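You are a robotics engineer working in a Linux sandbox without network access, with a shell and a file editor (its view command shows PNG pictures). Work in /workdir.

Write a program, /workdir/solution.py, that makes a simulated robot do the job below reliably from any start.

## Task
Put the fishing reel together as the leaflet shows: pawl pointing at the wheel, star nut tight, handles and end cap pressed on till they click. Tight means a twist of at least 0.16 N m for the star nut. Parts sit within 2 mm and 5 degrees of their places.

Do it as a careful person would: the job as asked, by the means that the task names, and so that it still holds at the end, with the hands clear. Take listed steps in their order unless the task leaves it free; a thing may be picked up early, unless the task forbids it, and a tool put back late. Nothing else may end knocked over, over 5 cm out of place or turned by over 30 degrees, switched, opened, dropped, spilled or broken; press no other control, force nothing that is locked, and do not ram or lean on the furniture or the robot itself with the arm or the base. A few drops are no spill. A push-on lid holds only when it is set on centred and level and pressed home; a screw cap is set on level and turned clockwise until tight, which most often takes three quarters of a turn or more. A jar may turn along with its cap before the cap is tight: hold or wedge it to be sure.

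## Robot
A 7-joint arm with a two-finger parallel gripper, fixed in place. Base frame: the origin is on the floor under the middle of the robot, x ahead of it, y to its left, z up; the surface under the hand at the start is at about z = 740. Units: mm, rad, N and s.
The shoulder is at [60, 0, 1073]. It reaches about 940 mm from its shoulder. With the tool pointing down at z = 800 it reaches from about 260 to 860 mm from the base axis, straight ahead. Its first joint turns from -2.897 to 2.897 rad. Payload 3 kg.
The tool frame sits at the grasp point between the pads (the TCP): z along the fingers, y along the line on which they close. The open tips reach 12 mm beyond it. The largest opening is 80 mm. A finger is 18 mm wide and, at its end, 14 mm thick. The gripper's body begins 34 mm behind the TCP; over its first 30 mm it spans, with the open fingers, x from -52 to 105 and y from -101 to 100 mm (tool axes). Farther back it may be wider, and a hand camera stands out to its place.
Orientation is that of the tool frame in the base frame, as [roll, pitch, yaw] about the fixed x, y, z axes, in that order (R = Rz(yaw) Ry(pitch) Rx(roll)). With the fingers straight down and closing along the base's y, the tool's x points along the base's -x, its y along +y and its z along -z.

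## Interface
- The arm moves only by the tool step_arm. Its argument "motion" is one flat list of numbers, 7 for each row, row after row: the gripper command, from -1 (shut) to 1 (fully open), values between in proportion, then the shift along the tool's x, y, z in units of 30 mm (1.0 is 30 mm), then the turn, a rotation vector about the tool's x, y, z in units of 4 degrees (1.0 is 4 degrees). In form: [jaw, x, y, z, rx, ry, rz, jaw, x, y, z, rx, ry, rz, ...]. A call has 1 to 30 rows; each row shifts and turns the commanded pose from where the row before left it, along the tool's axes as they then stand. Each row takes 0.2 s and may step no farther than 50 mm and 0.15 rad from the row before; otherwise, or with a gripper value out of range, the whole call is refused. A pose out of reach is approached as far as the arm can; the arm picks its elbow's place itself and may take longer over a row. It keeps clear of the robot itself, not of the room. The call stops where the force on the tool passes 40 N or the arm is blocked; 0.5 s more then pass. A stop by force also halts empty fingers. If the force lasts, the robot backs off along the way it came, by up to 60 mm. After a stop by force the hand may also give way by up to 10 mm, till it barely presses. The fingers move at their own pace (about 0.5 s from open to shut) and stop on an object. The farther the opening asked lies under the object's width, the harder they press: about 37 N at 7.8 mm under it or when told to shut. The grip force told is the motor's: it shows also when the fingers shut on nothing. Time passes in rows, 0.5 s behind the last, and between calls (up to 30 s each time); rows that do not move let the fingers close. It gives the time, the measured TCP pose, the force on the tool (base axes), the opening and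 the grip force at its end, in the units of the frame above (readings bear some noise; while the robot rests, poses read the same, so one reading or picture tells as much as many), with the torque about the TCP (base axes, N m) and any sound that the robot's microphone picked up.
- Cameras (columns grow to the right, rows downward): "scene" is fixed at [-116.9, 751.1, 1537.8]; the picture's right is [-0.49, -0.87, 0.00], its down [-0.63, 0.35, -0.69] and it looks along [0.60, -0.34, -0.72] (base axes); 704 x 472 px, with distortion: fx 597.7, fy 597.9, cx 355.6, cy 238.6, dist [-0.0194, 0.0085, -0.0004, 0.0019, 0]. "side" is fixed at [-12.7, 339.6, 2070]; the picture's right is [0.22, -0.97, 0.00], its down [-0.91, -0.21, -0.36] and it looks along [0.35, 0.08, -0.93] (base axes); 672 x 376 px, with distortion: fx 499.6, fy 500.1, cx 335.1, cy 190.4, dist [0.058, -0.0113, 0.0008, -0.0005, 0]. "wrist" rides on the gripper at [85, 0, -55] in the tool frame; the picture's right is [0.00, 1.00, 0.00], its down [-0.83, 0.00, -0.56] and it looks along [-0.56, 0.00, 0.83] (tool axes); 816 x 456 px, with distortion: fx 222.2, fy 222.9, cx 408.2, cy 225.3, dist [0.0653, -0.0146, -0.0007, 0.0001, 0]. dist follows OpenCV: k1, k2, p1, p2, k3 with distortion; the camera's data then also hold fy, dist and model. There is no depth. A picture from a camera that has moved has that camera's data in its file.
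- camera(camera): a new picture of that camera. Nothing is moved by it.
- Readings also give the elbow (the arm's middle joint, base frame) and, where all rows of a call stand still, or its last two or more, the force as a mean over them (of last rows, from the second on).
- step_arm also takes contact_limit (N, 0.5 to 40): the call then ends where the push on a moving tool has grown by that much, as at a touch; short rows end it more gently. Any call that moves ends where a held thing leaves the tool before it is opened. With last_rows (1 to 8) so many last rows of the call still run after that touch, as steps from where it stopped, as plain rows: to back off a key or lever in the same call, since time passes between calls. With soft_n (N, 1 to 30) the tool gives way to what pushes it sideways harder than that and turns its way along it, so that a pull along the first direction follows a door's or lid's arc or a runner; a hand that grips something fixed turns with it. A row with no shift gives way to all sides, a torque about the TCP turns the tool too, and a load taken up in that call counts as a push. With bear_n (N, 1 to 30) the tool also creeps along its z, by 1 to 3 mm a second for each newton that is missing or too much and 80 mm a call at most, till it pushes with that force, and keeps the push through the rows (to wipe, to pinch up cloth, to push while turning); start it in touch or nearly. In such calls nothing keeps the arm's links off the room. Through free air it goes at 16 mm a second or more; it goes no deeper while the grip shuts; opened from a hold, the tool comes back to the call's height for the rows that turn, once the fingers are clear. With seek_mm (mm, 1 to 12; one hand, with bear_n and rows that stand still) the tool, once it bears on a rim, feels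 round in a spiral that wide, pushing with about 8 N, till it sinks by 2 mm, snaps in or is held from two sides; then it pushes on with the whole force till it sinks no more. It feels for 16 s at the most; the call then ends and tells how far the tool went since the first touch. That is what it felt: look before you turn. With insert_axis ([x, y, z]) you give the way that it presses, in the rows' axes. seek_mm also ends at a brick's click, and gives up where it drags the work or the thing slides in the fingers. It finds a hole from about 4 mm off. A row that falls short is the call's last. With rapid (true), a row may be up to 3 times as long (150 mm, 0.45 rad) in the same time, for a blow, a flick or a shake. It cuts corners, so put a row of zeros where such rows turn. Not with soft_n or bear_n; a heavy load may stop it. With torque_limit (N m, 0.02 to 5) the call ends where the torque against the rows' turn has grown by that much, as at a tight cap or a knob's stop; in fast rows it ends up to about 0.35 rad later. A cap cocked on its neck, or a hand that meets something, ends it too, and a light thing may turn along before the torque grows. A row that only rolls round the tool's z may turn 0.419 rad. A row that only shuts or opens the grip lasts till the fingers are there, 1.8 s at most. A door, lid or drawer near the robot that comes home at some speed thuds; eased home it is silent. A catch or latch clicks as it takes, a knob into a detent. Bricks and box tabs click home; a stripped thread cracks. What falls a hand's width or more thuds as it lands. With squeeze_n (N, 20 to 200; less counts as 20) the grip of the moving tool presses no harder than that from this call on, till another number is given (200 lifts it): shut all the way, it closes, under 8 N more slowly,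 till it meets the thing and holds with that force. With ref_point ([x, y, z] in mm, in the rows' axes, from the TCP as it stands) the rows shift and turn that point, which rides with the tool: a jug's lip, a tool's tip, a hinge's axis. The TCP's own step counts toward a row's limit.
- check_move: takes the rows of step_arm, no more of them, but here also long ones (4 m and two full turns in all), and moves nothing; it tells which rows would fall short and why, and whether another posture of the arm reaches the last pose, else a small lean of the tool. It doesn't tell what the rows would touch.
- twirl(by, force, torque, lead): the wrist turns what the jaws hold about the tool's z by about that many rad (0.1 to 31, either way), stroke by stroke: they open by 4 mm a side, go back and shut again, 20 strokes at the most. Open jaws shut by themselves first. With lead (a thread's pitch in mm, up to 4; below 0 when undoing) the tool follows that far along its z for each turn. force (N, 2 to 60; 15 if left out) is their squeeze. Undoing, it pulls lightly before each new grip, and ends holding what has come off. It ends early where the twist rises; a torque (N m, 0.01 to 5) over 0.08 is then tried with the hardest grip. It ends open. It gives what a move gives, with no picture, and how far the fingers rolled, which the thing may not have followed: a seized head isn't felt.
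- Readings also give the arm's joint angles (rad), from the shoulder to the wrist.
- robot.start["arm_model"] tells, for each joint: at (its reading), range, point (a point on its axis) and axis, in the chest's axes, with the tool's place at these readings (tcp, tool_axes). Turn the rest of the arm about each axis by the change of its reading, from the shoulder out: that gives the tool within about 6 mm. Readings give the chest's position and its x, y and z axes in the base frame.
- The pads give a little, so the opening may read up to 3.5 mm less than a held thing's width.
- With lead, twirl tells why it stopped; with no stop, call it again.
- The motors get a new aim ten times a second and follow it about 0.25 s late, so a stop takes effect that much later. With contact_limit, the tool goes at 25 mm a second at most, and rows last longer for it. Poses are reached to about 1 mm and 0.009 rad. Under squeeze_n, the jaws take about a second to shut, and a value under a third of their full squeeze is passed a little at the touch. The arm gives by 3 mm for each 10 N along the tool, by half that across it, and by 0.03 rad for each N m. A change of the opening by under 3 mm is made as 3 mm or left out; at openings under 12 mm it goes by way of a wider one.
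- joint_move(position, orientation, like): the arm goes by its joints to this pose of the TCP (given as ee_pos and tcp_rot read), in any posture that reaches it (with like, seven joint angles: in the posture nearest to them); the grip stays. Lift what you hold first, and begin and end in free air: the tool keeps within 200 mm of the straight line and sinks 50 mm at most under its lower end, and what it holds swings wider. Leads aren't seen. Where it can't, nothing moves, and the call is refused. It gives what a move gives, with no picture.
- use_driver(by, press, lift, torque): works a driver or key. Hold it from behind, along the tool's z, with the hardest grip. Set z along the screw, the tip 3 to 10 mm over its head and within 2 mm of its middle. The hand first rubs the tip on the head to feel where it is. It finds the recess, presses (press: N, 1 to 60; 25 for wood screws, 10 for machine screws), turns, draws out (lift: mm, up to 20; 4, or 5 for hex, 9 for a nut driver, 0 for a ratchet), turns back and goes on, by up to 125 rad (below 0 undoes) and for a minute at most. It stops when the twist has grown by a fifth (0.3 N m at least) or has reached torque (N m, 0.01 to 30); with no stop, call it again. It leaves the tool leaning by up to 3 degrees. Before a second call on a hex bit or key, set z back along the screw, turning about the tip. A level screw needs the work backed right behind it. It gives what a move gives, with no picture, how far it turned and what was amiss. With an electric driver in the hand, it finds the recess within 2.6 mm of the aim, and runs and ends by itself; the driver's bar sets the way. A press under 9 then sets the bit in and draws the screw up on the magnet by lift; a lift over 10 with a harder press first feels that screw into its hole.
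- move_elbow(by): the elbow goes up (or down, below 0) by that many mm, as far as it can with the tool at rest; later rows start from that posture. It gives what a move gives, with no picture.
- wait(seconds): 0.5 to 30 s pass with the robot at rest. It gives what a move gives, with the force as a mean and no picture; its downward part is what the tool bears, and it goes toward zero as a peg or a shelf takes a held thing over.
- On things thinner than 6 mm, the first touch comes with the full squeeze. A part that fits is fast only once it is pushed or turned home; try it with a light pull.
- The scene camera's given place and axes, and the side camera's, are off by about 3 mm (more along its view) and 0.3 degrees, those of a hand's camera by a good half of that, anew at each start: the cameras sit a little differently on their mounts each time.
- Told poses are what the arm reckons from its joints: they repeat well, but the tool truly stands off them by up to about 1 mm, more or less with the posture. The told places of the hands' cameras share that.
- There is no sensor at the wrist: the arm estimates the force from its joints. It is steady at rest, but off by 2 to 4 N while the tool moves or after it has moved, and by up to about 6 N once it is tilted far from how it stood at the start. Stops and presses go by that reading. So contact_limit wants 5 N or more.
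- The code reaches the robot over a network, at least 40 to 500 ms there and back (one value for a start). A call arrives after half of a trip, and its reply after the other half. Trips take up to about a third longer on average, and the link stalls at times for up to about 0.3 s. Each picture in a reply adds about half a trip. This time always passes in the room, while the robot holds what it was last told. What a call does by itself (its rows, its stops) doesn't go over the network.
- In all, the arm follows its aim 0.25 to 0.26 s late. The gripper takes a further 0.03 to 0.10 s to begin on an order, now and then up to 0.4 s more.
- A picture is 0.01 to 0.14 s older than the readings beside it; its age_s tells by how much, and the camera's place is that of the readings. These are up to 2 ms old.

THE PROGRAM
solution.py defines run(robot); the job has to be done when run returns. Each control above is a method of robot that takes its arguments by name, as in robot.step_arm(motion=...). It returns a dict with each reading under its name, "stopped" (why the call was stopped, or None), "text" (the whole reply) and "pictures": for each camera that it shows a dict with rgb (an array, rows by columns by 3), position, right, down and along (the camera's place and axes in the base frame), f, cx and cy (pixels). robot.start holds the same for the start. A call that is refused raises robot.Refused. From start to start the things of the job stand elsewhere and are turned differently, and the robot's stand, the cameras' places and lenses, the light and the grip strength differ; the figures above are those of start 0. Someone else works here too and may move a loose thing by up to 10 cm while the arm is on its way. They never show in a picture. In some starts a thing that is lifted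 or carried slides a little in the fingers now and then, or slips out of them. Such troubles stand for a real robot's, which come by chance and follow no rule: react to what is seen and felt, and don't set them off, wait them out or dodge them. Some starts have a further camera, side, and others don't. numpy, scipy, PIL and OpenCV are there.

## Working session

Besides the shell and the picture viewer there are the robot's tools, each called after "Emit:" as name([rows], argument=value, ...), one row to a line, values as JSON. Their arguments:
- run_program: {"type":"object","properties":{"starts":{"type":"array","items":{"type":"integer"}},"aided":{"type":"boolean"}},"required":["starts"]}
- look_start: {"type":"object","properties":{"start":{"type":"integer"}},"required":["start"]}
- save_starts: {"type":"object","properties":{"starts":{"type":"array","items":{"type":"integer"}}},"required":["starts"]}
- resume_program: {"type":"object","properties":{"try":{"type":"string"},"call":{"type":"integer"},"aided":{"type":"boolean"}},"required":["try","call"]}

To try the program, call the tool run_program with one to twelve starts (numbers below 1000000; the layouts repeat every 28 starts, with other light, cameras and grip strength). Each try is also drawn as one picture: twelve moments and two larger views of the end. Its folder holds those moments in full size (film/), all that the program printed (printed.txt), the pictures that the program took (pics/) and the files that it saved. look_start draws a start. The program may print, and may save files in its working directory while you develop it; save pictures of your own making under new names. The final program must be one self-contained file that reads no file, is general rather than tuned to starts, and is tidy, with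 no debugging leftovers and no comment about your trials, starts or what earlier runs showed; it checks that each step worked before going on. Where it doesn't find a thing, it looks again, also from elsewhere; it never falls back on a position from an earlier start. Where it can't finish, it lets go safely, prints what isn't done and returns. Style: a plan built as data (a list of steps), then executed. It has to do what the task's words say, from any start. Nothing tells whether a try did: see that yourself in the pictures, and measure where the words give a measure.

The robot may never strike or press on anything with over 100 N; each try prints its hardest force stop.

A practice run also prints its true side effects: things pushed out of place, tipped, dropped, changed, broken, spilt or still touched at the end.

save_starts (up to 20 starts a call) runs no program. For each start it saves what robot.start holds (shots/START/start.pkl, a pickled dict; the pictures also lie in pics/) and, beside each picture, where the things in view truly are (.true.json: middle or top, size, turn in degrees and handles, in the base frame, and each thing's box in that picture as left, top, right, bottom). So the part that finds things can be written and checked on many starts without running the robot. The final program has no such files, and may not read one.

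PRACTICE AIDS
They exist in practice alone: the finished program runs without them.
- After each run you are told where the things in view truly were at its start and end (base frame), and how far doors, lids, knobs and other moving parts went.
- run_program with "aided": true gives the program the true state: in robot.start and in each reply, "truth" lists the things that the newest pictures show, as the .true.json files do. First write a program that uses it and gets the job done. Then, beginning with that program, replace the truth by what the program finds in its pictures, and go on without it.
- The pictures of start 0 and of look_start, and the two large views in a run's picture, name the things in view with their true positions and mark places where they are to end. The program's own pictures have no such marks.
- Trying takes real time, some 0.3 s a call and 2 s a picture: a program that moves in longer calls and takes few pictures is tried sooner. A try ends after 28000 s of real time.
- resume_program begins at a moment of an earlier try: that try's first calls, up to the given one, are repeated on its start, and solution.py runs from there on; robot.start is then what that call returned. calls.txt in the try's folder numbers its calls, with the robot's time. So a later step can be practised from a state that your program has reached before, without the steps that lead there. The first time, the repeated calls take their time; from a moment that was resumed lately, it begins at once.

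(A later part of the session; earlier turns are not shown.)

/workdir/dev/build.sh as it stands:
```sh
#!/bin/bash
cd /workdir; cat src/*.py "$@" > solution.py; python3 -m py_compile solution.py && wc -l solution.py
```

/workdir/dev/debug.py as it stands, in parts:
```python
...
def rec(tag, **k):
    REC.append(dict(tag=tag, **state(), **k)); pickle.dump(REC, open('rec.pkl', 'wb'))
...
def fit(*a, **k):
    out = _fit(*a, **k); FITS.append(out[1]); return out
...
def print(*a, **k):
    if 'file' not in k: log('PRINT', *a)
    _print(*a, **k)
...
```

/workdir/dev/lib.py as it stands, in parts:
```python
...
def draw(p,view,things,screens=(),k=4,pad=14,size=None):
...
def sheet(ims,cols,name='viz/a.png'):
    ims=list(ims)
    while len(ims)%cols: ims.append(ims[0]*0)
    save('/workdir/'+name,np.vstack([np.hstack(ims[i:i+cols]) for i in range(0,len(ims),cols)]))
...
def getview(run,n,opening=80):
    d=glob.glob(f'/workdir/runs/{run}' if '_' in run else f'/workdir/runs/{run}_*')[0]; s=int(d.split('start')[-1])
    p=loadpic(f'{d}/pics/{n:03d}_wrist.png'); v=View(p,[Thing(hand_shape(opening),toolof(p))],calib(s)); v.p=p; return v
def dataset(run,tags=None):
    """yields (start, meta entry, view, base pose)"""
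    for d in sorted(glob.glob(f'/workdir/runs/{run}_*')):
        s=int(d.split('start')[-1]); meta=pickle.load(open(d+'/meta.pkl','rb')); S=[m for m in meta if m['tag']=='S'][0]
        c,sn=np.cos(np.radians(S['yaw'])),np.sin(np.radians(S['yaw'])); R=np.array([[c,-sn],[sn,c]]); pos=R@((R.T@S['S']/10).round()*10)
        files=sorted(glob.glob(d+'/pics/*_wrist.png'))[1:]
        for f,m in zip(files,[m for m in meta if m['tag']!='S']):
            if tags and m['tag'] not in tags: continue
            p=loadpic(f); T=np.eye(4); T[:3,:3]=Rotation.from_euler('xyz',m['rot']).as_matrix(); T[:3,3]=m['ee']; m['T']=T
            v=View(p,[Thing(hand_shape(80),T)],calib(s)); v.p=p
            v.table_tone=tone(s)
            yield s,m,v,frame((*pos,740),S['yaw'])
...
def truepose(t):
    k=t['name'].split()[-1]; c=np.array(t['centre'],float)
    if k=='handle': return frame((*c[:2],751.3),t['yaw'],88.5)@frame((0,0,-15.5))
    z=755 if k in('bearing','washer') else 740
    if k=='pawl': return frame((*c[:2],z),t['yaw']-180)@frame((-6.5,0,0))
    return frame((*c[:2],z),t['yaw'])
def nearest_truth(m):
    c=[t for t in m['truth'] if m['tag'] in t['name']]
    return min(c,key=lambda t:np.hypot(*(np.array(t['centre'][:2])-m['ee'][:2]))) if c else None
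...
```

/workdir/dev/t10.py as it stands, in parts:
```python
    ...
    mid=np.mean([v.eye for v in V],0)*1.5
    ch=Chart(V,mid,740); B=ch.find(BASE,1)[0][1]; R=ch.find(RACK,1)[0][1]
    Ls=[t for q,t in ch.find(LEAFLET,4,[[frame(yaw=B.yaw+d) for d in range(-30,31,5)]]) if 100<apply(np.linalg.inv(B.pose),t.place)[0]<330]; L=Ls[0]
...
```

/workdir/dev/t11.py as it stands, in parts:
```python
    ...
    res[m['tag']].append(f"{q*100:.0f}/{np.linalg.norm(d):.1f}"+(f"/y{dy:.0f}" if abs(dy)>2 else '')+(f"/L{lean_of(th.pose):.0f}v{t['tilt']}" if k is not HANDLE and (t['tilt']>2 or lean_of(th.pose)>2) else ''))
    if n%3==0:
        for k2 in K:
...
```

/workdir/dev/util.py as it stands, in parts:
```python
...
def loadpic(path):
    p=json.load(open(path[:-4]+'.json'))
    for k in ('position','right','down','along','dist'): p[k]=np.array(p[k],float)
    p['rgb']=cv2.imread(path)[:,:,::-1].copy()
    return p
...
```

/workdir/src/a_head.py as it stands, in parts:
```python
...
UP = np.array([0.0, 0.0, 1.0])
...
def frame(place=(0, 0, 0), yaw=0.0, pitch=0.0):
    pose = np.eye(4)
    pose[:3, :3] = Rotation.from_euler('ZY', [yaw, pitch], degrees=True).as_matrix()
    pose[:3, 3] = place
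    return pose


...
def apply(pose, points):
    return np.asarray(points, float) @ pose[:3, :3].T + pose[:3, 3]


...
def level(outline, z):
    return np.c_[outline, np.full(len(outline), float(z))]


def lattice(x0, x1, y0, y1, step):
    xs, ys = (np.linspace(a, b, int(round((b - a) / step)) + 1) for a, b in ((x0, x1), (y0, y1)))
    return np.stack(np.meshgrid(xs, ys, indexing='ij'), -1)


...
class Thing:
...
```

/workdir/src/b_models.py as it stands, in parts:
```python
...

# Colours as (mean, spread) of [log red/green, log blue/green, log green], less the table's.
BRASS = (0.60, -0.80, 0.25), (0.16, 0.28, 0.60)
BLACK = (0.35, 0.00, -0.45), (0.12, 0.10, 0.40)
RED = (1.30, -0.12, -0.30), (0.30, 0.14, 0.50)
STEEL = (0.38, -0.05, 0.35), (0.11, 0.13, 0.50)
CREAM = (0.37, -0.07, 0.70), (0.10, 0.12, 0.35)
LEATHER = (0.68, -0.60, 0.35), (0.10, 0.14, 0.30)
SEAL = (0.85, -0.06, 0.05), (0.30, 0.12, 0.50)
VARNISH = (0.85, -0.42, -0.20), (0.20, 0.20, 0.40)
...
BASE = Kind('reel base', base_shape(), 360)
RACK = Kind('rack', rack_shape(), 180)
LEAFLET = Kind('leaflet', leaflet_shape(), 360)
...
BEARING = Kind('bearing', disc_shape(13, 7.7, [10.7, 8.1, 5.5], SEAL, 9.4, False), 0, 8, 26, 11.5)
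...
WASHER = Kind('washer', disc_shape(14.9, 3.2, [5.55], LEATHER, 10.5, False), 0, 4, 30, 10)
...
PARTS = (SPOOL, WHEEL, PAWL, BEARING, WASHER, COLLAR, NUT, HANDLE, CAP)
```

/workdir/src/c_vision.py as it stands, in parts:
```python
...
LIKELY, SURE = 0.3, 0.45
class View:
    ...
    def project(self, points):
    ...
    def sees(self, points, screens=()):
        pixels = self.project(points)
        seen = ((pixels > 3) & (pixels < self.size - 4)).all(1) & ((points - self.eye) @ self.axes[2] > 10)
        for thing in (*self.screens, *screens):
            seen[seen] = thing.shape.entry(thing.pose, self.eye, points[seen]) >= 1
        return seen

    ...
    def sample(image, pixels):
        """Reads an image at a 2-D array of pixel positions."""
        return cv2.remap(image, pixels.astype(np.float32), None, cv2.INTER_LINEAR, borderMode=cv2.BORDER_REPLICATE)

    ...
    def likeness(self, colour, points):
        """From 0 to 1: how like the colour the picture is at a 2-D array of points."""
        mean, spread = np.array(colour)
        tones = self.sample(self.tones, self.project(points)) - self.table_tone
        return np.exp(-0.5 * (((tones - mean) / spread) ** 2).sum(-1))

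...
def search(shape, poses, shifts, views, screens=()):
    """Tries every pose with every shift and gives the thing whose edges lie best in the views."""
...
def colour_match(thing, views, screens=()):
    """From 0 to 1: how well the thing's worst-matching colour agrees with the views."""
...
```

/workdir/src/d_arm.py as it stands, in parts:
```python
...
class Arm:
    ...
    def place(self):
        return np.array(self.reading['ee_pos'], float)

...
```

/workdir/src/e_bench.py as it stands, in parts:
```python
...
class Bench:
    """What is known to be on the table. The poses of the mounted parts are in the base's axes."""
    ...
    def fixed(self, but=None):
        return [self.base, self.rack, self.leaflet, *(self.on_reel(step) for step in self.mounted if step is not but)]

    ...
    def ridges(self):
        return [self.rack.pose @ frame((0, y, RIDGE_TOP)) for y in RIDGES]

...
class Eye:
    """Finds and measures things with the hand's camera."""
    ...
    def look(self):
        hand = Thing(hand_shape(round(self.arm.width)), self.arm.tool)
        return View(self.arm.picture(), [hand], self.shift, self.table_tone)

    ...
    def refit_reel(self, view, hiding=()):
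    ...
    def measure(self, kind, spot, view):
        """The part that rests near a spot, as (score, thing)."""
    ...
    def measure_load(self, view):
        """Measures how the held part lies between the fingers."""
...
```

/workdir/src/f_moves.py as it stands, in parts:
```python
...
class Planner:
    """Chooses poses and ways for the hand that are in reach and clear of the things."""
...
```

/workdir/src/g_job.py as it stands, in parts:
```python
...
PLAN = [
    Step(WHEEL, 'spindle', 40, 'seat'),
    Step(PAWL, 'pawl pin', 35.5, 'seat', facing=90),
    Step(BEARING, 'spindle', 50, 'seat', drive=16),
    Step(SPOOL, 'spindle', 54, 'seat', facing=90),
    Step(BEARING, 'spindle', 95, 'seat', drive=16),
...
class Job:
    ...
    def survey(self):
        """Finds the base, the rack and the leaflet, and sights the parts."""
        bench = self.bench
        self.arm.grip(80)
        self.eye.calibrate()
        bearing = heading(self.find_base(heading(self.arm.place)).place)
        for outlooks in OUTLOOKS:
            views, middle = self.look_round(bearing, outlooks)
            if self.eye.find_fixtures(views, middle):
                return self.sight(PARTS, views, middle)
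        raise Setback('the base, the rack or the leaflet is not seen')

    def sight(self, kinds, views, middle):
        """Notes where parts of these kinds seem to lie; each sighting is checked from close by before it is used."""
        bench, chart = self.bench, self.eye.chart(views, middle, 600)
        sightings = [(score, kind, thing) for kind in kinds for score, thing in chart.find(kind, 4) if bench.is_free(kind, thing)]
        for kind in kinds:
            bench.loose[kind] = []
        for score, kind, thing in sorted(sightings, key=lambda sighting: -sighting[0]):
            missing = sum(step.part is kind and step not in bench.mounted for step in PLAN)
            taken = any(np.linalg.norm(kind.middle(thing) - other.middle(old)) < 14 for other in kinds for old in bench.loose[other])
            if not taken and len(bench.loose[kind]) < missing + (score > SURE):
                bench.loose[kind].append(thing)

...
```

View /workdir/viz/a.png

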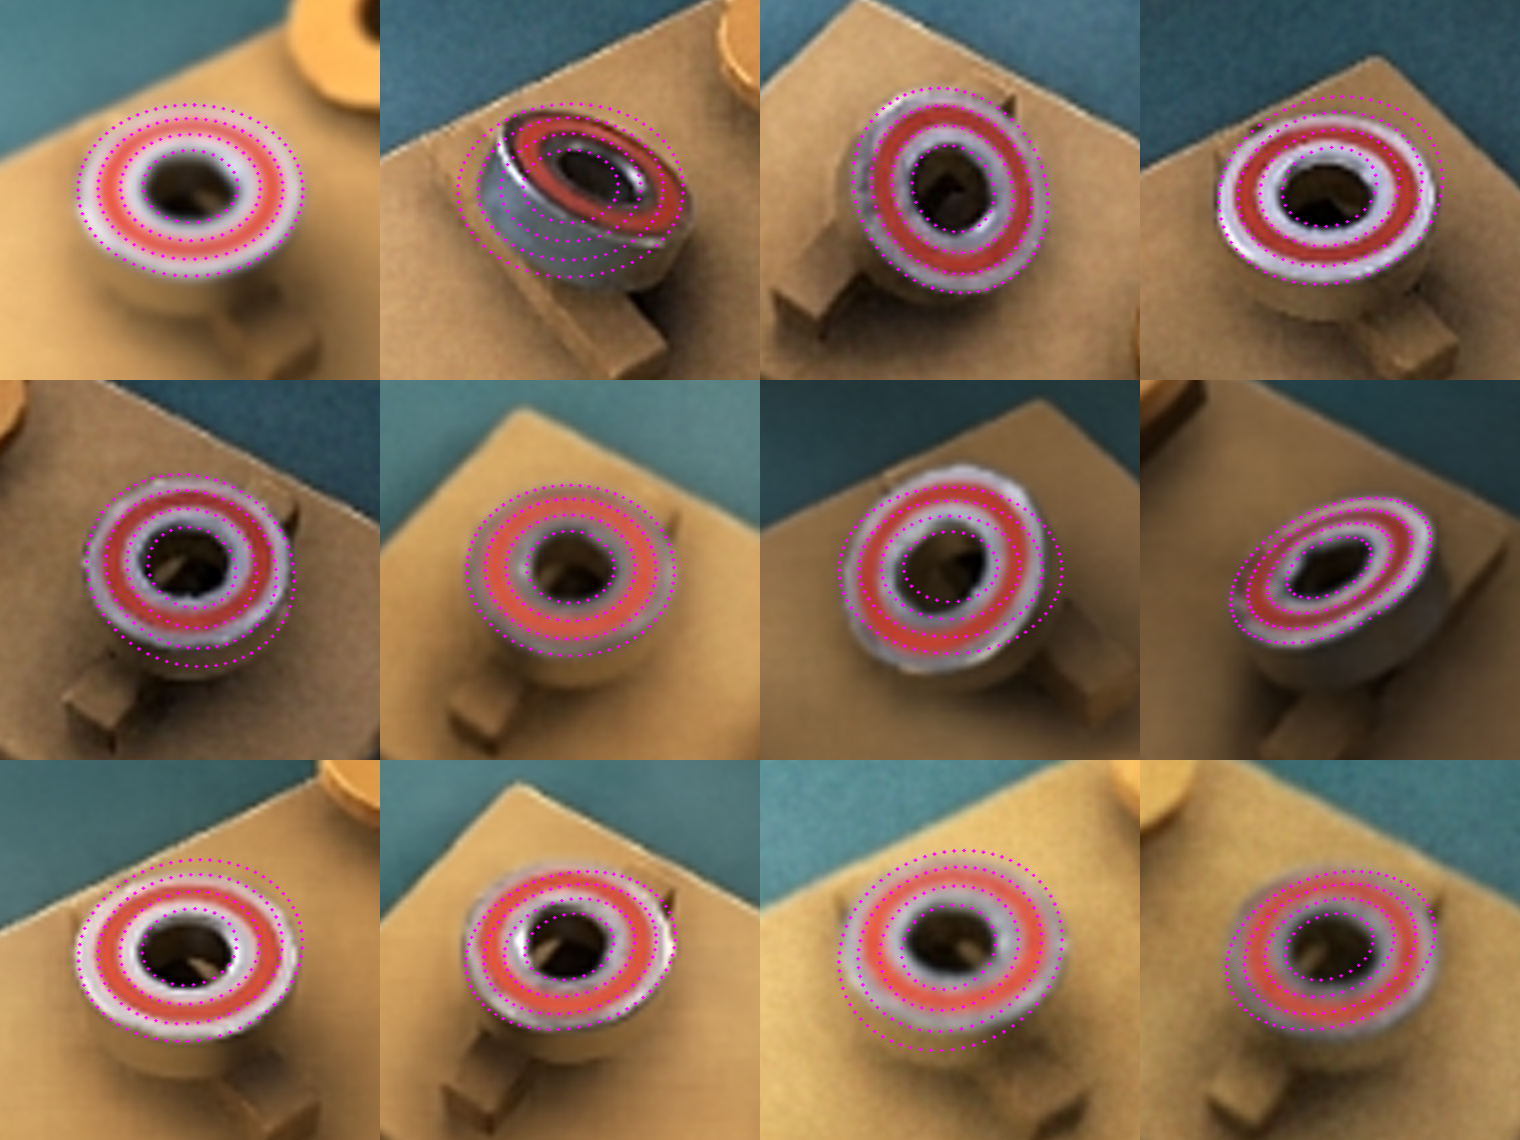

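```bash
cd /workdir && cat > dev/t13.py <<'E'
exec(open('/workdir/dev/lib.py').read())
K={k.name.split()[-1]:k for k in PARTS}
acc={k:{} for k in K}
import builtins
for s,m,v,B in dataset('018',list(K)):
    t=nearest_truth(m)
    if t is None or (t['tilt']>3 and m['tag']!='handle'): continue
    k=K[m['tag']]; th=search(k.shape,[truepose(t)],level(lattice(-2,2,-2,2,.4).reshape(-1,2),0),[v]); th,q=fit(th,[v],(1,1,.1,0,0,2))
    P=apply(th.pose,k.shape.paints[0][1]); P=P[v.sees(P)]
    if len(P): acc[m['tag']].setdefault(s,[]).append(np.r_[np.median(v.sample(v.tones,v.project(P)[None])[0]-v.table_tone,0),colour_match(th,[v])])
for k in K:
    print(k,K[k].shape.paints[0][0]); print('   ',' '.join('['+' '.join(f'{x:.2f}' for x in np.mean(a,0))+']' for a in acc[k].values()))
E
python3 dev/t13.py
```

```text
spool ((0.85, -0.42, -0.2), (0.2, 0.2, 0.4))
    [0.92 -0.42 -0.27 0.48] [0.92 -0.42 -0.32 0.44] [0.86 -0.40 -0.51 0.44] [0.88 -0.41 -0.30 0.49] [0.88 -0.42 -0.27 0.64] [0.94 -0.47 -0.37 0.51]
wheel ((0.6, -0.8, 0.25), (0.16, 0.28, 0.6))
    [0.64 -0.93 0.35 0.83] [0.68 -0.91 0.42 0.76] [0.62 -0.95 0.13 0.82] [0.66 -0.93 0.58 0.70] [0.73 -1.07 -0.71 0.14] [0.64 -0.94 0.52 0.76] [0.69 -1.03 -0.43 0.33] [0.72 -0.93 0.15 0.67]
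pawl ((1.3, -0.12, -0.3), (0.3, 0.14, 0.5))
    [1.42 -0.10 -0.40 0.90] [1.43 -0.11 -0.52 0.83] [1.41 -0.12 -0.52 0.86] [1.39 -0.09 -0.26 0.93] [1.34 -0.09 -0.39 0.94] [1.47 -0.12 -0.31 0.85] [1.29 -0.12 -0.31 0.99] [1.52 -0.14 -0.38 0.76]
bearing ((0.85, -0.06, 0.05), (0.3, 0.12, 0.5))
    [1.17 -0.15 -0.31 0.37] [1.35 -0.25 -0.60 0.04] [1.15 -0.22 -0.35 0.22] [1.26 -0.22 -0.14 0.20] [1.22 -0.23 -0.38 0.15] [1.22 -0.21 -0.19 0.26] [1.08 -0.19 -0.15 0.40] [1.23 -0.22 -0.25 0.21]
washer ((0.68, -0.6, 0.35), (0.1, 0.14, 0.3))
    [0.81 -0.71 0.20 0.27] [0.75 -0.71 0.19 0.52] [0.74 -0.69 0.41 0.64]
collar ((0.35, 0.0, -0.45), (0.12, 0.1, 0.4))
    [0.43 0.02 -0.53 0.77] [0.37 0.00 -0.75 0.74] [0.42 -0.01 -0.29 0.76] [0.40 0.01 -0.55 0.85] [0.40 0.01 -0.45 0.91] [0.36 0.00 -0.50 0.98] [0.42 0.02 -0.54 0.78]
nut ((0.38, -0.05, 0.35), (0.11, 0.13, 0.5))
    [0.45 -0.11 -0.35 0.32] [0.44 -0.02 0.55 0.75] [0.37 -0.02 0.28 0.92] [0.41 -0.02 0.78 0.65] [0.39 0.01 0.63 0.76] [0.41 -0.02 0.56 0.82] [0.37 -0.01 0.44 0.92] [0.44 -0.00 0.30 0.75]
handle ((0.37, -0.07, 0.7), (0.1, 0.12, 0.35))
    [0.47 -0.14 0.51 0.45] [0.48 -0.20 0.54 0.28] [0.41 -0.13 0.43 0.53] [0.47 -0.16 0.74 0.41] [0.39 -0.06 0.64 0.72] [0.46 -0.19 0.63 0.44] [0.41 -0.10 0.56 0.69] [0.47 -0.12 0.59 0.44]
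cap ((0.6, -0.8, 0.25), (0.16, 0.28, 0.6))
    [0.66 -0.94 0.20 0.66] [0.70 -0.93 0.20 0.59] [0.64 -0.95 -0.04 0.67] [0.70 -0.94 0.30 0.64] [0.71 -1.01 -0.29 0.40] [0.70 -0.96 0.08 0.62] [0.65 -0.94 0.09 0.73] [0.74 -1.00 -0.15 0.42]
```

```bash
cd /workdir && python3 - <<'E'
import re
p='/workdir/src/b_models.py'; s=open(p).read()
for n,v in dict(BRASS='(0.64, -0.86, 0.15), (0.16, 0.28, 0.65)',SEAL='(1.03, -0.15, -0.18), (0.30, 0.13, 0.50)',LEATHER='(0.73, -0.66, 0.30), (0.11, 0.14, 0.32)',CREAM='(0.42, -0.11, 0.63), (0.11, 0.13, 0.35)',STEEL='(0.40, -0.04, 0.35), (0.11, 0.13, 0.60)',VARNISH='(0.88, -0.42, -0.26), (0.20, 0.20, 0.40)').items():
    s=re.sub(rf'^{n} = .*$',f'{n} = {v}',s,flags=re.M)
open(p,'w').write(s)
E
sed -i 's/Chart(V,mid,740/Chart(V,mid,600,740/g' dev/t10.py
(sed 's/if n%3==0/if 0/; s/dataset(.018.,list(K))/dataset("018",["bearing","washer"])/' dev/t11.py > /tmp/t11b.py; python3 /tmp/t11b.py | grep -A0 -e ^bearing -e ^washer) & python3 dev/t10.py; wait
```

```text
bearing 93/0.9 90/1.1 92/1.2 94/1.1 36/2.6/L32v30 78/1.8/L28v30 66/1.7 93/1.1 86/0.7 74/1.6 86/0.4 77/0.8 89/2.5 94/2.7 93/2.3/L28v28 78/3.1/L26v28 96/1.7 90/1.4 94/0.9 93/1.0 91/1.4 91/1.6 93/1.6 93/1.7 81/0.1 73/1.3 84/0.6 75/1.2 90/0.5 81/1.1 
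--
washer 90/1.3/L29v27 92/1.0/L27v27 80/1.6 80/0.9 83/0.7/L28v26 77/0.8/L27v26 92/2.3/L28v27 90/3.4/L26v27 91/1.4 91/1.2 89/1.1/L27v27 84/1.4/L27v27 87/0.5 84/1.7/L2v0 
0 [129.  10.] -4 spo 63:0,18X|whe 86:1,27X|paw 81:0,25X|bea 40:3,30X,29:2,20X|was 71:1,24X|col 75:1,19X|nut 72:0,27X|han 81:1,80:1,30XU,30X|cap 72:1,51XL 10
1 [161.   6.] 0 spo 66:3,17X|whe 86:1,19X|paw 80:1,17X|bea 31:1,30X,30:1,12X|was 62:1,28X|col 78:1,26X|nut 87:1,24X|han 74:2,73:2,71X,47XU|cap 72:2,41XL 9
2 [ 144. -100.] 3 spo 69:0,18X|whe 85:2,32X|paw 84:1|bea 31X,30:3,25:3,15X|was 35:4,20X|col 89:1,26X|nut 95:2,34X|han 80:0,78:1,59X,52X|cap 75:1,42XL 9
3 [160.  14.] -1 spo 66:2,12X|whe 85:1,32X|paw 84:1|bea 26:4,26X,14X|was 32:4,24X|col 87:1,27X|nut 84:1,30X|han 77:3,74:2,46XU,44X|cap 71:1,50XL 9
4 [161.  -4.] 0 spo 62:1,13X|whe 84:3,29X|paw 84:1,18X|bea 42:4,29:4,24X,13X|was 65:3,23X|col 91:2,27X|nut 81:4,29X|han 84:1,78:3,49X,45X|cap 79:2,42XL 10
5 [154. -87.] 3 spo 64:1,15X|whe 63:1,27X|paw 76:1|bea 31X,22:3,22:4,13X|was 37:2,18X|col 89:1,28X|nut 86:2,30X|han 69:0,67:0,45X,41X|cap 76:0,49XL 9
6 [158. -62.] 1 spo 61:1,19X|whe 62:1,28X|paw 75:1|bea 29X,22:0,22:1,17X|was 51:1,20X|col 75:1,29X|nut 82:0,27X|han 78:1,75:1,65XU,25X|cap 77:0,48XL 9
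7 [127.  89.] 7 spo 81:1,16X|whe 83:0,22X|paw 84:0,21X|bea 36:2,35:1,28X|was 72:0,21X|col 86:1,23X|nut 78:1,29X|han 77:2,69:4,69XU,43X|cap 72:1,54XL 10
8 [155.  10.] 0 spo 50:1,19X|whe 49:2,24X|paw 80:2|bea 35:1,24X,24:1,23X|was 57:2,21X|col 65:1,25X|nut 82:1,32X|han 72:0,67:1,34X,33XU|cap 65:1,41XL 10
9 [149. -36.] 0 spo 61:3,15X|whe 76:3,25X|paw 80:2,21X|bea 33:6,31:5,25X,22X|was 28X,22X|col 79:6,23X|nut 77:3,28X|han 78:3,71:2,46X,36X|cap 73:3,41XL 10
10 [132.  41.] 6 spo 50:3,16X|whe 51:2,27X|paw 70:2,19X|bea 36:6,22X,16X,14X|was 61:5,22X|col 44:2,30X|nut 63:3,34X|han 69:3,66:3,46XU,33X|cap 75:3,47XL 9
11 [129.  97.] -2 spo 71:1,12X|whe 83:1,27X|paw 90:0,19X|bea 39:2,33:1,25X|was 49:7,22X|col 87:1,17X|nut 83:1,27X|han 76:1,75:1,65XU,40X|cap 77:1,42XL 9
```

```bash
cd /workdir && python3 - <<'E'
import re
p='/workdir/src/b_models.py'; s=open(p).read()
s=re.sub(r'^SEAL = .*$','SEAL = [(0.85, -0.06, 0.05), (1.20, -0.20, -0.28)], (0.25, 0.12, 0.50)',s,flags=re.M)
s=re.sub(r'^LEATHER = .*$','LEATHER = [(0.68, -0.60, 0.35), (0.77, -0.70, 0.27)], (0.10, 0.14, 0.30)',s,flags=re.M)
s=s.replace("less the table's.\n","less the table's.\n# Narrow faces have two means: from afar and from close by.\n")
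open(p,'w').write(s)
p='/workdir/src/c_vision.py'; s=open(p).read()
s=s.replace("""        mean, spread = np.array(colour)
        tones = self.sample(self.tones, self.project(points)) - self.table_tone
        return np.exp(-0.5 * (((tones - mean) / spread) ** 2).sum(-1))""","""        means, spread = colour
        tones = self.sample(self.tones, self.project(points)) - self.table_tone
        return np.exp(-0.5 * np.min([(((tones - mean) / spread) ** 2).sum(-1) for mean in np.atleast_2d(means)], axis=0))""")
open(p,'w').write(s)
p='/workdir/src/g_job.py'; s=open(p).read()
s=s.replace("""                return self.sight(PARTS, views, middle)""","""                on_rack = [(LIKELY, kind, Thing(kind.shape, ridge)) for kind, ridge in zip((BEARING, WASHER, BEARING), bench.ridges())]
                return self.sight(PARTS, views, middle, on_rack)""")
s=s.replace("def sight(self, kinds, views, middle):","def sight(self, kinds, views, middle, hints=()):")
s=s.replace("in sorted(sightings, key=lambda sighting: -sighting[0]):\n            missing","in sorted([*sightings, *hints], key=lambda sighting: -sighting[0]):\n            missing")
open(p,'w').write(s)
E
python3 dev/t10.py | sed 's/.*|bea/bea/; s/|col.*//'; dev/build.sh dev/debug.py
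```

```text
bea 49:3,48:2,36X,19X|was 68:1,24X
bea 44:1,42:1,32X,13X|was 64:1,35X
bea 43:3,43:3,32X,18X|was 35:4,28X
bea 44:4,36:3,28X,16X|was 35:10,34X
bea 54:4,46:5,26X,16X|was 63:3,31X
bea 34:4,34X,33:3,18X|was 24X,22X
bea 37:0,37:1,31X,14X|was 47:1,27X
bea 48:1,46:2,29X,17X|was 68:0,29X
bea 55:1,40:1,30X,18X|was 56:2,25X
bea 44:6,40:5,29X,24X|was 33X,29X
bea 43:5,33:4,26X,21X|was 59:5,24X
bea 49:2,47:1,27X,15X|was 47:4,32X
1449 solution.py
```

Emit:
run_program(starts=[27,0,16,5], aided=true)

```text
start 27: the program ran to its end; ended at 205 s after 153 calls; force stops 6, the hardest at 59 N; side effects: none; picture: runs/019_start27/film.png
truly, at the start (base frame, mm): toothed click wheel middle [645.0, 200.0, 745.0], turned 18.0 degrees; ball bearing middle [740.0, 240.0, 759.0], turned -90.0 degrees; wooden spool middle [747.0, -220.0, 763.0], turned 58.0 degrees; ball bearing middle [740.0, 140.0, 759.0], turned -90.0 degrees; leather drag washer middle [740.0, 190.0, 757.0], turned -90.0 degrees; black drag collar middle [437.0, 178.0, 744.0], turned 38.0 degrees; red pawl middle [506.0, 68.0, 746.0], turned 111.0 degrees; star nut middle [646.0, 119.0, 746.0], turned 0.0 degrees; brass end cap middle [574.0, -88.0, 749.0], turned -52.0 degrees; cream handle middle [561.0, -232.0, 751.0], turned 12.0 degrees; cream handle middle [493.0, -254.0, 751.0], turned -177.0 degrees
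truly, at the end (base frame, mm): toothed click wheel middle [700.0, -30.0, 785.0], turned -5.0 degrees; ball bearing middle [699.0, -29.0, 883.0], turned 13.0 degrees; wooden spool middle [747.0, -220.0, 763.0], turned 58.0 degrees; ball bearing middle [701.0, -30.0, 875.0], turned 2.0 degrees; leather drag washer middle [740.0, 190.0, 757.0], turned -90.0 degrees; black drag collar middle [437.0, 178.0, 744.0], turned 38.0 degrees; red pawl middle [700.0, -64.0, 782.0], turned -90.0 degrees; star nut middle [646.0, 119.0, 746.0], turned 0.0 degrees; brass end cap middle [574.0, -88.0, 749.0], turned -52.0 degrees; cream handle middle [561.0, -232.0, 751.0], turned 12.0 degrees; cream handle middle [493.0, -254.0, 751.0], turned -177.0 degrees
bearing on the spindle: the arm was stopped on its way
bearing on the spindle: the arm was stopped on its way
bearing on the spindle: the part is not on its post
bearing on the spindle: the arm was stopped on its way
bearing on the spindle: the arm was stopped on its way
bearing on the spindle: the part is not on its post
Stopped: gave up after 6 attempts
Not done: bearing on the spindle, spool on the spindle, bearing on the spindle, washer on the spindle, collar on the spindle, star nut on the spindle, handle on the right pin, handle on the left pin, end cap on the spindle
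clock 205.0 real 238 cpu 23

start 0: the program ran to its end; ended at 445 s after 259 calls; force stops 0; side effects: none; picture: runs/019_start0/film.png
truly, at the start (base frame, mm): toothed click wheel middle [344.0, 559.0, 745.0], turned 113.0 degrees; ball bearing middle [354.0, 764.0, 759.0], turned -45.0 degrees; wooden spool middle [682.0, 402.0, 763.0], turned -46.0 degrees; ball bearing middle [424.0, 693.0, 759.0], turned -45.0 degrees; leather drag washer middle [393.0, 733.0, 757.0], turned -39.0 degrees; black drag collar middle [328.0, 401.0, 744.0], turned -135.0 degrees; red pawl middle [312.0, 633.0, 746.0], turned -130.0 degrees; star nut middle [196.0, 414.0, 746.0], turned 111.0 degrees; brass end cap middle [496.0, 296.0, 749.0], turned -105.0 degrees; cream handle middle [615.0, 274.0, 751.0], turned 30.0 degrees; cream handle middle [453.0, 209.0, 751.0], turned 105.0 degrees
truly, at the end (base frame, mm): toothed click wheel middle [516.0, 544.0, 785.0], turned 118.0 degrees; ball bearing middle [517.0, 544.0, 881.0], turned 81.0 degrees; wooden spool middle [682.0, 402.0, 763.0], turned -46.0 degrees; ball bearing middle [516.0, 545.0, 872.0], turned -58.0 degrees; leather drag washer middle [393.0, 733.0, 757.0], turned -39.0 degrees; black drag collar middle [328.0, 401.0, 744.0], turned -135.0 degrees; red pawl middle [541.0, 520.0, 782.0], turned -46.0 degrees; star nut middle [196.0, 414.0, 746.0], turned 111.0 degrees; brass end cap middle [496.0, 296.0, 749.0], turned -105.0 degrees; cream handle middle [615.0, 274.0, 751.0], turned 30.0 degrees; cream handle middle [453.0, 209.0, 751.0], turned 105.0 degrees
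bearing on the spindle: the part is not on its post
bearing on the spindle: the part does not go on
bearing on the spindle: the part is not on its post
bearing on the spindle: no bearing could be taken
bearing on the spindle: no bearing is seen
bearing on the spindle: no bearing is seen
Stopped: gave up after 6 attempts
Not done: bearing on the spindle, spool on the spindle, bearing on the spindle, washer on the spindle, collar on the spindle, star nut on the spindle, handle on the right pin, handle on the left pin, end cap on the spindle
clock 444.9 real 463 cpu 48

start 16: the program ran to its end; ended at 208 s after 108 calls; force stops 0; side effects: none; picture: runs/019_start16/film.png
truly, at the start (base frame, mm): toothed click wheel middle [392.0, 452.0, 745.0], turned 148.0 degrees; ball bearing middle [429.0, 688.0, 758.0], turned -46.0 degrees; wooden spool middle [781.0, 274.0, 763.0], turned 63.0 degrees; ball bearing middle [495.0, 622.0, 759.0], turned -45.0 degrees; leather drag washer middle [463.0, 660.0, 757.0], turned -46.0 degrees; black drag collar middle [385.0, 598.0, 744.0], turned -163.0 degrees; red pawl middle [475.0, 425.0, 746.0], turned 114.0 degrees; star nut middle [295.0, 429.0, 746.0], turned 59.0 degrees; brass end cap middle [646.0, 240.0, 749.0], turned -43.0 degrees; cream handle middle [666.0, 180.0, 751.0], turned -59.0 degrees; cream handle middle [547.0, 152.0, 751.0], turned 107.0 degrees
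truly, at the end (base frame, mm): toothed click wheel middle [587.0, 474.0, 785.0], turned 154.0 degrees; ball bearing middle [429.0, 688.0, 758.0], turned -46.0 degrees; wooden spool middle [781.0, 274.0, 763.0], turned 63.0 degrees; ball bearing middle [495.0, 622.0, 759.0], turned -45.0 degrees; leather drag washer middle [463.0, 660.0, 757.0], turned -46.0 degrees; black drag collar middle [385.0, 598.0, 744.0], turned -163.0 degrees; red pawl middle [475.0, 425.0, 746.0], turned 114.0 degrees; star nut middle [295.0, 429.0, 746.0], turned 59.0 degrees; brass end cap middle [646.0, 240.0, 749.0], turned -43.0 degrees; cream handle middle [666.0, 180.0, 751.0], turned -59.0 degrees; cream handle middle [547.0, 152.0, 751.0], turned 107.0 degrees
pawl on the pawl pin: no pawl is seen
pawl on the pawl pin: no pawl is seen
pawl on the pawl pin: no pawl is seen
pawl on the pawl pin: no pawl is seen
pawl on the pawl pin: no pawl is seen
pawl on the pawl pin: no pawl is seen
Stopped: gave up after 6 attempts
Not done: pawl on the pawl pin, bearing on the spindle, spool on the spindle, bearing on the spindle, washer on the spindle, collar on the spindle, star nut on the spindle, handle on the right pin, handle on the left pin, end cap on the spindle
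clock 207.4 real 212 cpu 33

start 5: the program ran to its end; ended at 289 s after 186 calls; force stops 0; side effects: none; picture: runs/019_start5/film.png
truly, at the start (base frame, mm): toothed click wheel middle [712.0, 249.0, 745.0], turned -58.0 degrees; ball bearing middle [790.0, 390.0, 759.0], turned -90.0 degrees; wooden spool middle [783.0, -123.0, 763.0], turned -175.0 degrees; ball bearing middle [790.0, 290.0, 759.0], turned -90.0 degrees; leather drag washer middle [790.0, 340.0, 757.0], turned -90.0 degrees; black drag collar middle [610.0, 175.0, 744.0], turned 147.0 degrees; red pawl middle [577.0, 258.0, 746.0], turned -164.0 degrees; star nut middle [617.0, 316.0, 746.0], turned -18.0 degrees; brass end cap middle [583.0, -6.0, 749.0], turned 164.0 degrees; cream handle middle [627.0, -19.0, 751.0], turned -106.0 degrees; cream handle middle [479.0, -52.0, 751.0], turned -136.0 degrees
truly, at the end (base frame, mm): toothed click wheel middle [750.0, 120.0, 785.0], turned -124.0 degrees; ball bearing middle [748.0, 120.0, 885.0], turned -109.0 degrees; wooden spool middle [783.0, -123.0, 763.0], turned -175.0 degrees; ball bearing middle [750.0, 120.0, 877.0], turned -95.0 degrees; leather drag washer middle [790.0, 340.0, 757.0], turned -90.0 degrees; black drag collar middle [610.0, 175.0, 744.0], turned 147.0 degrees; red pawl middle [748.0, 85.0, 782.0], turned -72.0 degrees; star nut middle [617.0, 316.0, 746.0], turned -18.0 degrees; brass end cap middle [583.0, -6.0, 749.0], turned 164.0 degrees; cream handle middle [627.0, -19.0, 751.0], turned -106.0 degrees; cream handle middle [479.0, -52.0, 751.0], turned -136.0 degrees
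bearing on the spindle: the part is not on its post
bearing on the spindle: the part is not on its post
bearing on the spindle: no bearing could be taken
bearing on the spindle: no bearing is seen
bearing on the spindle: no bearing is seen
bearing on the spindle: no bearing is seen
Stopped: gave up after 6 attempts
Not done: bearing on the spindle, spool on the spindle, bearing on the spindle, washer on the spindle, collar on the spindle, star nut on the spindle, handle on the right pin, handle on the left pin, end cap on the spindle
clock 288.9 real 310 cpu 37
```

```bash
cd /workdir && head -75 runs/019_start27/log.txt | cut -c1-210; echo; head -32 runs/019_start16/log.txt | cut -c1-200
```

```text
 10 p5 11s   sight 
 10 p5 11s survey base [698.7 -29.7 740. ] -0.1 leaflet [166.8  17.2   0.4] {'spool': 1, ' wheel': 1, 'pawl': 1, 'earing': 2, 'washer': 1, 'collar': 1, 'ar nut': 1, 'handle': 2, 'nd cap': 1} cam [0.  1.  0.4]
 10 p5 11s STEP 0 click wheel on the spindle
 11 p5 11s   plan grasp [641.7 198.4 754.8  15.    0. ] (True,)
 13 p6 27s   measure click wheel 0.63 [643.8 199.8 745. ] lean 0 ERR [-1.2 -0.2 -0. ] tilt 0
 14 p6 27s   plan grasp [643.8 199.8 753.2  15.   -0. ] (True,)
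 18 p6 33s   took w 36.5
 19 p6 33s   plan mounting [699.4 -30.  849.    0.    0.1] 
 21 p7 36s   load prior [-0.2  0.  12.8]
 21 p7 36s   load [0.42, 0.52] [-0.6 -0.2 12.8] [700.5 -31.  909.3] lean 1 ERR [-0.5  0.   0.3] tilt 0
 21 p7 36s   base True [699.5 -29.9 739.3] 0.0 []
 31 p8 49s   base True [699.8 -29.9 739.2] 0.0 []
 31 p8 49s   inspect 0.46 -2.4 [700.6 -30.2 781.8] lean 1 ERR [ 0.6 -0.2 -3.2] tilt 0
 31 p8 49s STEP 1 pawl on the pawl pin
 32 p8 49s   plan grasp [501.6  74.1 760.6 -68.4  26. ] (True,)
 34 p9 54s   measure pawl 0.86 [506.   67.9 745.2] lean 0 ERR [ 0.  -0.1 -0.8] tilt 0 dyaw -0.3 yaw -69
 35 p9 54s   plan grasp [503.7  73.9 758.7 -69.3  26. ] (True,)
 39 p9 59s   took w 13.3
 40 p9 59s   plan mounting [700.1 -71.6 794.2  90.   26. ] 
 42 p10 66s   load prior [ 8.6  0.  17.5]
 42 p10 66s   load [0.65, 0.58] [ 8.4  0.1 17.5] [700.2 -64.8 816.6] lean 0 ERR [ 0.2  0.2 -0.4] tilt 0 dyaw 1.1 yaw 89
 42 p10 66s   base True [699.9 -29.9 739.4] -0.1 []
 46 p10 71s    step_ [700.  -71.2 794.4] F [-2.   0.5  3.2] w 13.6 stopped in row 8: TOUCH  
 49 p11 73s   base True [699.8 -29.6 739.5] -0.2 []
 49 p11 73s   inspect 0.78 0.5 [699.9 -64.8 781.5] lean 0 ERR [-0.1 -0.8 -0.5] tilt 0 dyaw -0.3 yaw 90
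 49 p11 73s STEP 2 bearing on the spindle
 50 p11 73s   plan grasp [737.1 138.8 767.2  15.    0. ] (True,)
 52 p12 79s   measure bearing 0.92 [740.  140.1 758.4] lean 0 ERR [ 0.   0.1 -0.6] tilt 0
 53 p12 79s   plan grasp [740.  140.  765.9  -0.   -0. ] (True,)
 55 p13 82s   measure bearing 0.96 [740.4 140.  757.9] lean 0 ERR [ 0.4  0.  -1.1] tilt 0
 56 p13 82s   plan grasp [740.4 140.  767.1 -45.    0. ] (True,)
 58 p14 85s   measure bearing 0.88 [740.8 139.8 757.6] lean 0 ERR [ 0.8 -0.2 -1.4] tilt 0
 59 p14 85s   plan grasp [740.8 139.8 766.8 -45.    0. ] (True,)
 63 p14 91s    step_ [740.4 139.9 766.9] F [3.5 3.1 0.8] w 27.0 stopped in row 3: the force on the tool passed its limit at 45 N (the readings are from after the stop); the commanded pose is now the measured on
 63 p14 91s   took w 27.0
 64 p14 91s   plan mounting [700.5 -29.8 848.5 -10.   -0. ] 
 65 p14 93s    step_ [740.1 139.9 767. ] F [5.5 2.  1. ] w 26.4 stopped in row 2: the force on the tool passed its limit at 59 N (the readings are from after the stop); the commanded pose is now the measured on
 65 p14 93s PRINT bearing on the spindle: the arm was stopped on its way
 66 p14 93s   plan parking [600.  225.  752.8  66.6  -0. ] 
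 67 p14 94s    step_ [740.1 140.  766.8] F [4.1 3.4 1.1] w 25.2 stopped in row 3: the force on the tool passed its limit at 49 N (the readings are from after the stop); the commanded pose is now the measured on
 67 p14 94s PRINT bearing on the spindle: the arm was stopped on its way
 68 p14 94s   plan parking [600.  225.  752.8  66.6  -0. ] 
 70 p14 101s    step_ [600.9 226.9 752.2] F [-0.6  0.   2.6] w 24.6 stopped in row 8: TOUCH  
 74 p15 107s   base True [699.2 -30.3 739.4] -0.0 []
 74 p15 107s   inspect 0.2 None None
 75 p15 107s   plan grasp [601.  227.1 752.6  19.2  -0.1] (True,)
 77 p16 111s   measure bearing 0.9 [600.9 227.  743.4] lean 0 ERR [-0.1 -0.  -0.6] tilt 0
 78 p16 111s   plan grasp [600.9 227.  752.6  15.   -0. ] (True,)
 82 p16 117s   took w 25.2
 83 p16 117s   plan mounting [699.8 -30.6 848.4   0.    0.1] 
 85 p17 121s   load prior [-0.3  0.  12.8]
 85 p17 121s   load [0.84, 0.85] [-1.  -0.2 12.8] [700.8 -31.  908.3] lean 0 ERR [ 0.8  0.  -0.7] tilt 0
 85 p17 121s   base True [699.6 -29.9 739.3] 0.0 []
 87 p17 125s    step_ [700.2 -30.2 885.3] F [-1.2  0.4  0.3] w 25.2 stopped in row 9: TOUCH  
 90 p18 127s   base True [699.6 -30.  739. ] -0.1 []
 90 p18 127s   inspect 0.15 None None
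 92 p19 130s   base True [699.2 -30.2 739.2] -0.0 []
 92 p19 130s   inspect 0.19 None None
 92 p19 130s PRINT bearing on the spindle: the part is not on its post
 94 p20 132s   base True [699.2 -30.4 739.5] 0.0 []
 94 p20 132s   inspect 0.2 None None
 95 p20 132s   plan grasp [735.6 237.6 768.7  30.    0. ] (True,)
 97 p21 136s   measure bearing 0.92 [740.5 239.9 757.4] lean 0 ERR [ 0.5 -0.1 -1.6] tilt 0
 98 p21 136s   plan grasp [740.5 239.9 766.6  45.    0. ] (True,)
100 p22 138s   measure bearing 0.91 [740.5 240.1 757.1] lean 0 ERR [ 0.5  0.1 -1.9] tilt 0
101 p22 138s   plan grasp [740.5 240.1 766.3  45.    0. ] (True,)
105 p22 144s    step_ [739.9 239.9 766.4] F [ 3.5  3.  -2. ] w 27.0 stopped in row 3: the force on the tool passed its limit at 43 N (the readings are from after the stop); the commanded pose is now the measure
105 p22 144s   took w 27.0
106 p22 144s   plan mounting [699.9 -30.6 848.5   0.    0.2] 
107 p22 146s    step_ [739.6 240.  766.6] F [ 1.7  3.5 -1.8] w 25.8 stopped in row 2: the force on the tool passed its limit at 48 N (the readings are from after the stop); the commanded pose is now the measure
107 p22 146s PRINT bearing on the spindle: the arm was stopped on its way
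108 p22 146s   plan parking [600.  225.  752.6 154.5   0.2] 
109 p22 147s    step_ [739.2 240.  766.8] F [ 3.6  3.3 -3.5] w 24.9 stopped in row 3: the force on the tool passed its limit at 48 N (the readings are from after the stop); the commanded pose is now the measure
109 p22 147s PRINT bearing on the spindle: the arm was stopped on its way
110 p22 147s   plan parking [600.  225.  752.6 154.5   0.2] 

 10 p5 15s   sight 
 10 p5 15s survey base [586.5 471.5 739.6] 44.9 leaflet [131.2  50.4  -0.8] {'spool': 1, ' wheel': 1, 'pawl': 1, 'earing': 2, 'washer': 1, 'collar': 1, 'ar nut': 1, 'handle': 3, 'nd cap': 1} cam [-1.5
 10 p5 15s STEP 0 click wheel on the spindle
 11 p5 15s   plan grasp [390.8 449.4 753.6  60.    0. ] (True,)
 13 p6 31s   measure click wheel 0.64 [390.8 451.4 744.6] lean 0 ERR [-1.2 -0.6 -0.4] tilt 0
 14 p6 31s   plan grasp [390.8 451.4 752.8  60.   -0. ] (True,)
 18 p6 38s   took w 36.0
 19 p6 38s   plan mounting [586.9 472.4 848.6  40.    0. ] 
 21 p7 42s   load prior [ 0.   0.  13.3]
 21 p7 42s   load [0.52, 0.48] [-0.6  0.2 13.3] [587.5 473.1 909.1] lean 1 ERR [-0.5  0.1 -0.9] tilt 0
 21 p7 42s   base True [586.4 473.2 738.5] 44.8 []
 24 p7 46s    step_ [586.  473.8 890.5] F [-1.1  0.4  3.8] w 36.0 stopped in row 5: TOUCH  
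 26 p8 47s   load prior [-0.6  0.2 13.3]
 26 p8 47s   load [0.55, 0.56] [-1.1 -0.  13.3] [587.1 473.9 908.5] lean 0 ERR [-0.9  0.9 -1.5] tilt 0
 26 p8 47s   base True [586.4 473.3 738.2] 44.9 []
 29 p8 52s    step_ [586.7 474.2 891.5] F [-2.6  0.   3.5] w 36.0 stopped in row 4: TOUCH  
 31 p9 52s   load prior [-1.1 -0.  13.3]
 31 p9 52s   load [0.55, 0.51] [-1.2 -0.  13.3] [586.9 474.3 907.4] lean 1 ERR [-1.1  0.3 -1.6] tilt 0
 31 p9 52s   base True [586.3 473.3 738.1] 44.9 []
 34 p9 58s    step_ [584.9 472.8 871.2] F [ 1.1 -0.7  1. ] w 36.0 stopped in row 12: TOUCH  
 37 p10 61s   base True [586.5 473.4 738.2] 44.9 []
 37 p10 61s   inspect 0.64 -1.9 [586.9 474.  781.3] lean 1 ERR [-0.1  0.  -3.7] tilt 0
 37 p10 61s STEP 1 pawl on the pawl pin
 37 p10 61s   plan grasp None (True,)
 37 p10 61s   plan grasp None (False,)
 43 p13 71s   sight {'pawl': [[471.0, 430.0, 738.0]]}
 43 p13 71s   plan grasp None (True,)
 43 p13 71s   plan grasp None (False,)
 49 p16 85s   sight {'pawl': [[470.0, 427.0, 742.0]]}
 49 p16 85s   plan grasp None (True,)
 50 p16 85s   plan grasp [470.  426.9 761.  114.2   4. ] (False,)
 52 p17 91s   measure pawl 0.82 [474.3 425.6 744.2] lean 0 ERR [-0.7  0.6 -1.8] tilt 0 dyaw -0.7 yaw -111
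```

```bash
cd /workdir && cat >> dev/lib.py <<'E'

KN={k.name:k for k in PARTS}
class FakeArm(Arm):
    def __init__(s,r):
        s.reading=r['reading']; s.opening=r['opening']; s.shoulder=np.array([60,0,1073.]); s.snapped=False
        s.load=r['load'] and Thing(KN[r['load'][0]].shape,r['load'][1])
    def can_follow(s,poses): return True
    def picture(s): return s.pic
def replay(run,pic=None,rec=None):
    """job at the moment of that picture, and its view"""
    d=glob.glob(f'/workdir/runs/{run}')[0]
    r=rec or [r for r in pickle.load(open(d+'/rec.pkl','rb')) if r['tag']=='look' and r['pic']==pic][0]
    j=Job.__new__(Job); j.arm=FakeArm(r); b=j.bench=Bench(); j.eye=Eye(j.arm,b); j.planner=Planner(j.arm,b); j.r=r
    if r['base'] is not None:
        b.base,b.rack,b.leaflet=(Thing(k.shape,r[n]) for k,n in ((BASE,'base'),(RACK,'rack'),(LEAFLET,'leaflet')))
    b.table_outline=r['outline']; b.loose={KN[n]:[Thing(KN[n].shape,p) for p in v] for n,v in r['loose'].items()}; b.mounted={PLAN[i]:p for i,p in r['mounted'].items()}
    j.eye.shift,j.eye.table_tone=r['shift'],r['tone']
    f=sorted(glob.glob(d+'/pics/*_wrist.png'))[r['pic']]
    j.arm.pic=loadpic(f); v=j.eye.look(); v.p=j.arm.pic; j.step=PLAN[r['step']] if r['step'] is not None else None
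    return j,v
def recs(run): return pickle.load(open(glob.glob(f'/workdir/runs/{run}')[0]+'/rec.pkl','rb'))
E
cat > dev/t14.py <<'E'
exec(open('/workdir/dev/lib.py').read())
ims=[]
for run,pic,what in (('019_start27',6,'m'),('019_start27',7,'l'),('019_start27',8,'i'),('019_start16',6,'m'),('019_start16',7,'l'),('019_start16',10,'i'),('019_start27',17,'l'),('019_start27',18,'i'),('019_start27',19,'i')):
    j,v=replay(run,pic); k=j.step.part
    if what=='m': th=j.eye.measure(k,j.arm.place-55*UP,v)[1]
    if what=='l': j.eye.measure_load(v); th=j.arm.held
    if what=='i':
        t=[t for t in j.r['truth'] if k.name.split()[-1] in t['name'] and t['centre'][2]>775][0]; print(t)
        j.bench.mounted.pop(j.step,None); j.eye.refit_reel(v); th=Thing(k.shape,frame((*j.bench.base.place[:2],t['centre'][2]-k.height/2-740+j.bench.table)))
    ims.append(draw(v.p,v,[th],j.bench.fixed(j.step),pad=16,size=480))
sheet(ims,3)
E
python3 dev/t14.py; sed -n 33,50p runs/019_start16/log.txt | cut -c1-160
```

```text
{'name': 'toothed click wheel', 'centre': [700.0, -30.0, 785.0], 'size': [37.0, 37.0, 10.0], 'yaw': -5.0, 'tilt': 0, 'foot_top_z': [780.0, 790.0]}
{'name': 'toothed click wheel', 'centre': [587.0, 474.0, 785.0], 'size': [37.0, 37.0, 10.0], 'yaw': 154.0, 'tilt': 0, 'foot_top_z': [780.0, 790.0]}
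{'name': 'ball bearing', 'centre': [701.0, -30.0, 877.0], 'size': [26.0, 26.0, 8.0], 'yaw': 1.0, 'tilt': 0, 'foot_top_z': [873.0, 881.0]}
{'name': 'ball bearing', 'centre': [701.0, -30.0, 877.0], 'size': [26.0, 26.0, 8.0], 'yaw': 1.0, 'tilt': 0, 'foot_top_z': [873.0, 881.0]}
 52 p17 91s   plan grasp None (True,)
 52 p17 91s   plan grasp None (False,)
 58 p20 104s   sight {'pawl': [[470.0, 428.0, 740.0]]}
 58 p20 104s   plan grasp None (True,)
 58 p20 104s   plan grasp None (False,)
 64 p23 116s   sight {'pawl': [[471.0, 430.0, 737.0]]}
 64 p23 116s   plan grasp None (True,)
 64 p23 116s   plan grasp None (False,)
 70 p26 129s   sight {'pawl': [[470.0, 427.0, 742.0]]}
 70 p26 129s   plan grasp None (True,)
 71 p26 129s   plan grasp [469.8 427.2 761.  114.3   4. ] (False,)
 73 p27 136s   measure pawl 0.77 [474.3 425.3 744.2] lean 0 ERR [-0.7  0.3 -1.8] tilt 0 dyaw -0.6 yaw -111
 73 p27 136s   plan grasp None (True,)
 73 p27 136s   plan grasp None (False,)
 79 p30 148s   sight {'pawl': [[471.0, 428.0, 740.0]]}
 79 p30 148s   plan grasp None (True,)
 79 p30 148s   plan grasp None (False,)
 85 p33 160s   sight {'pawl': [[471.0, 430.0, 738.0]]}
```

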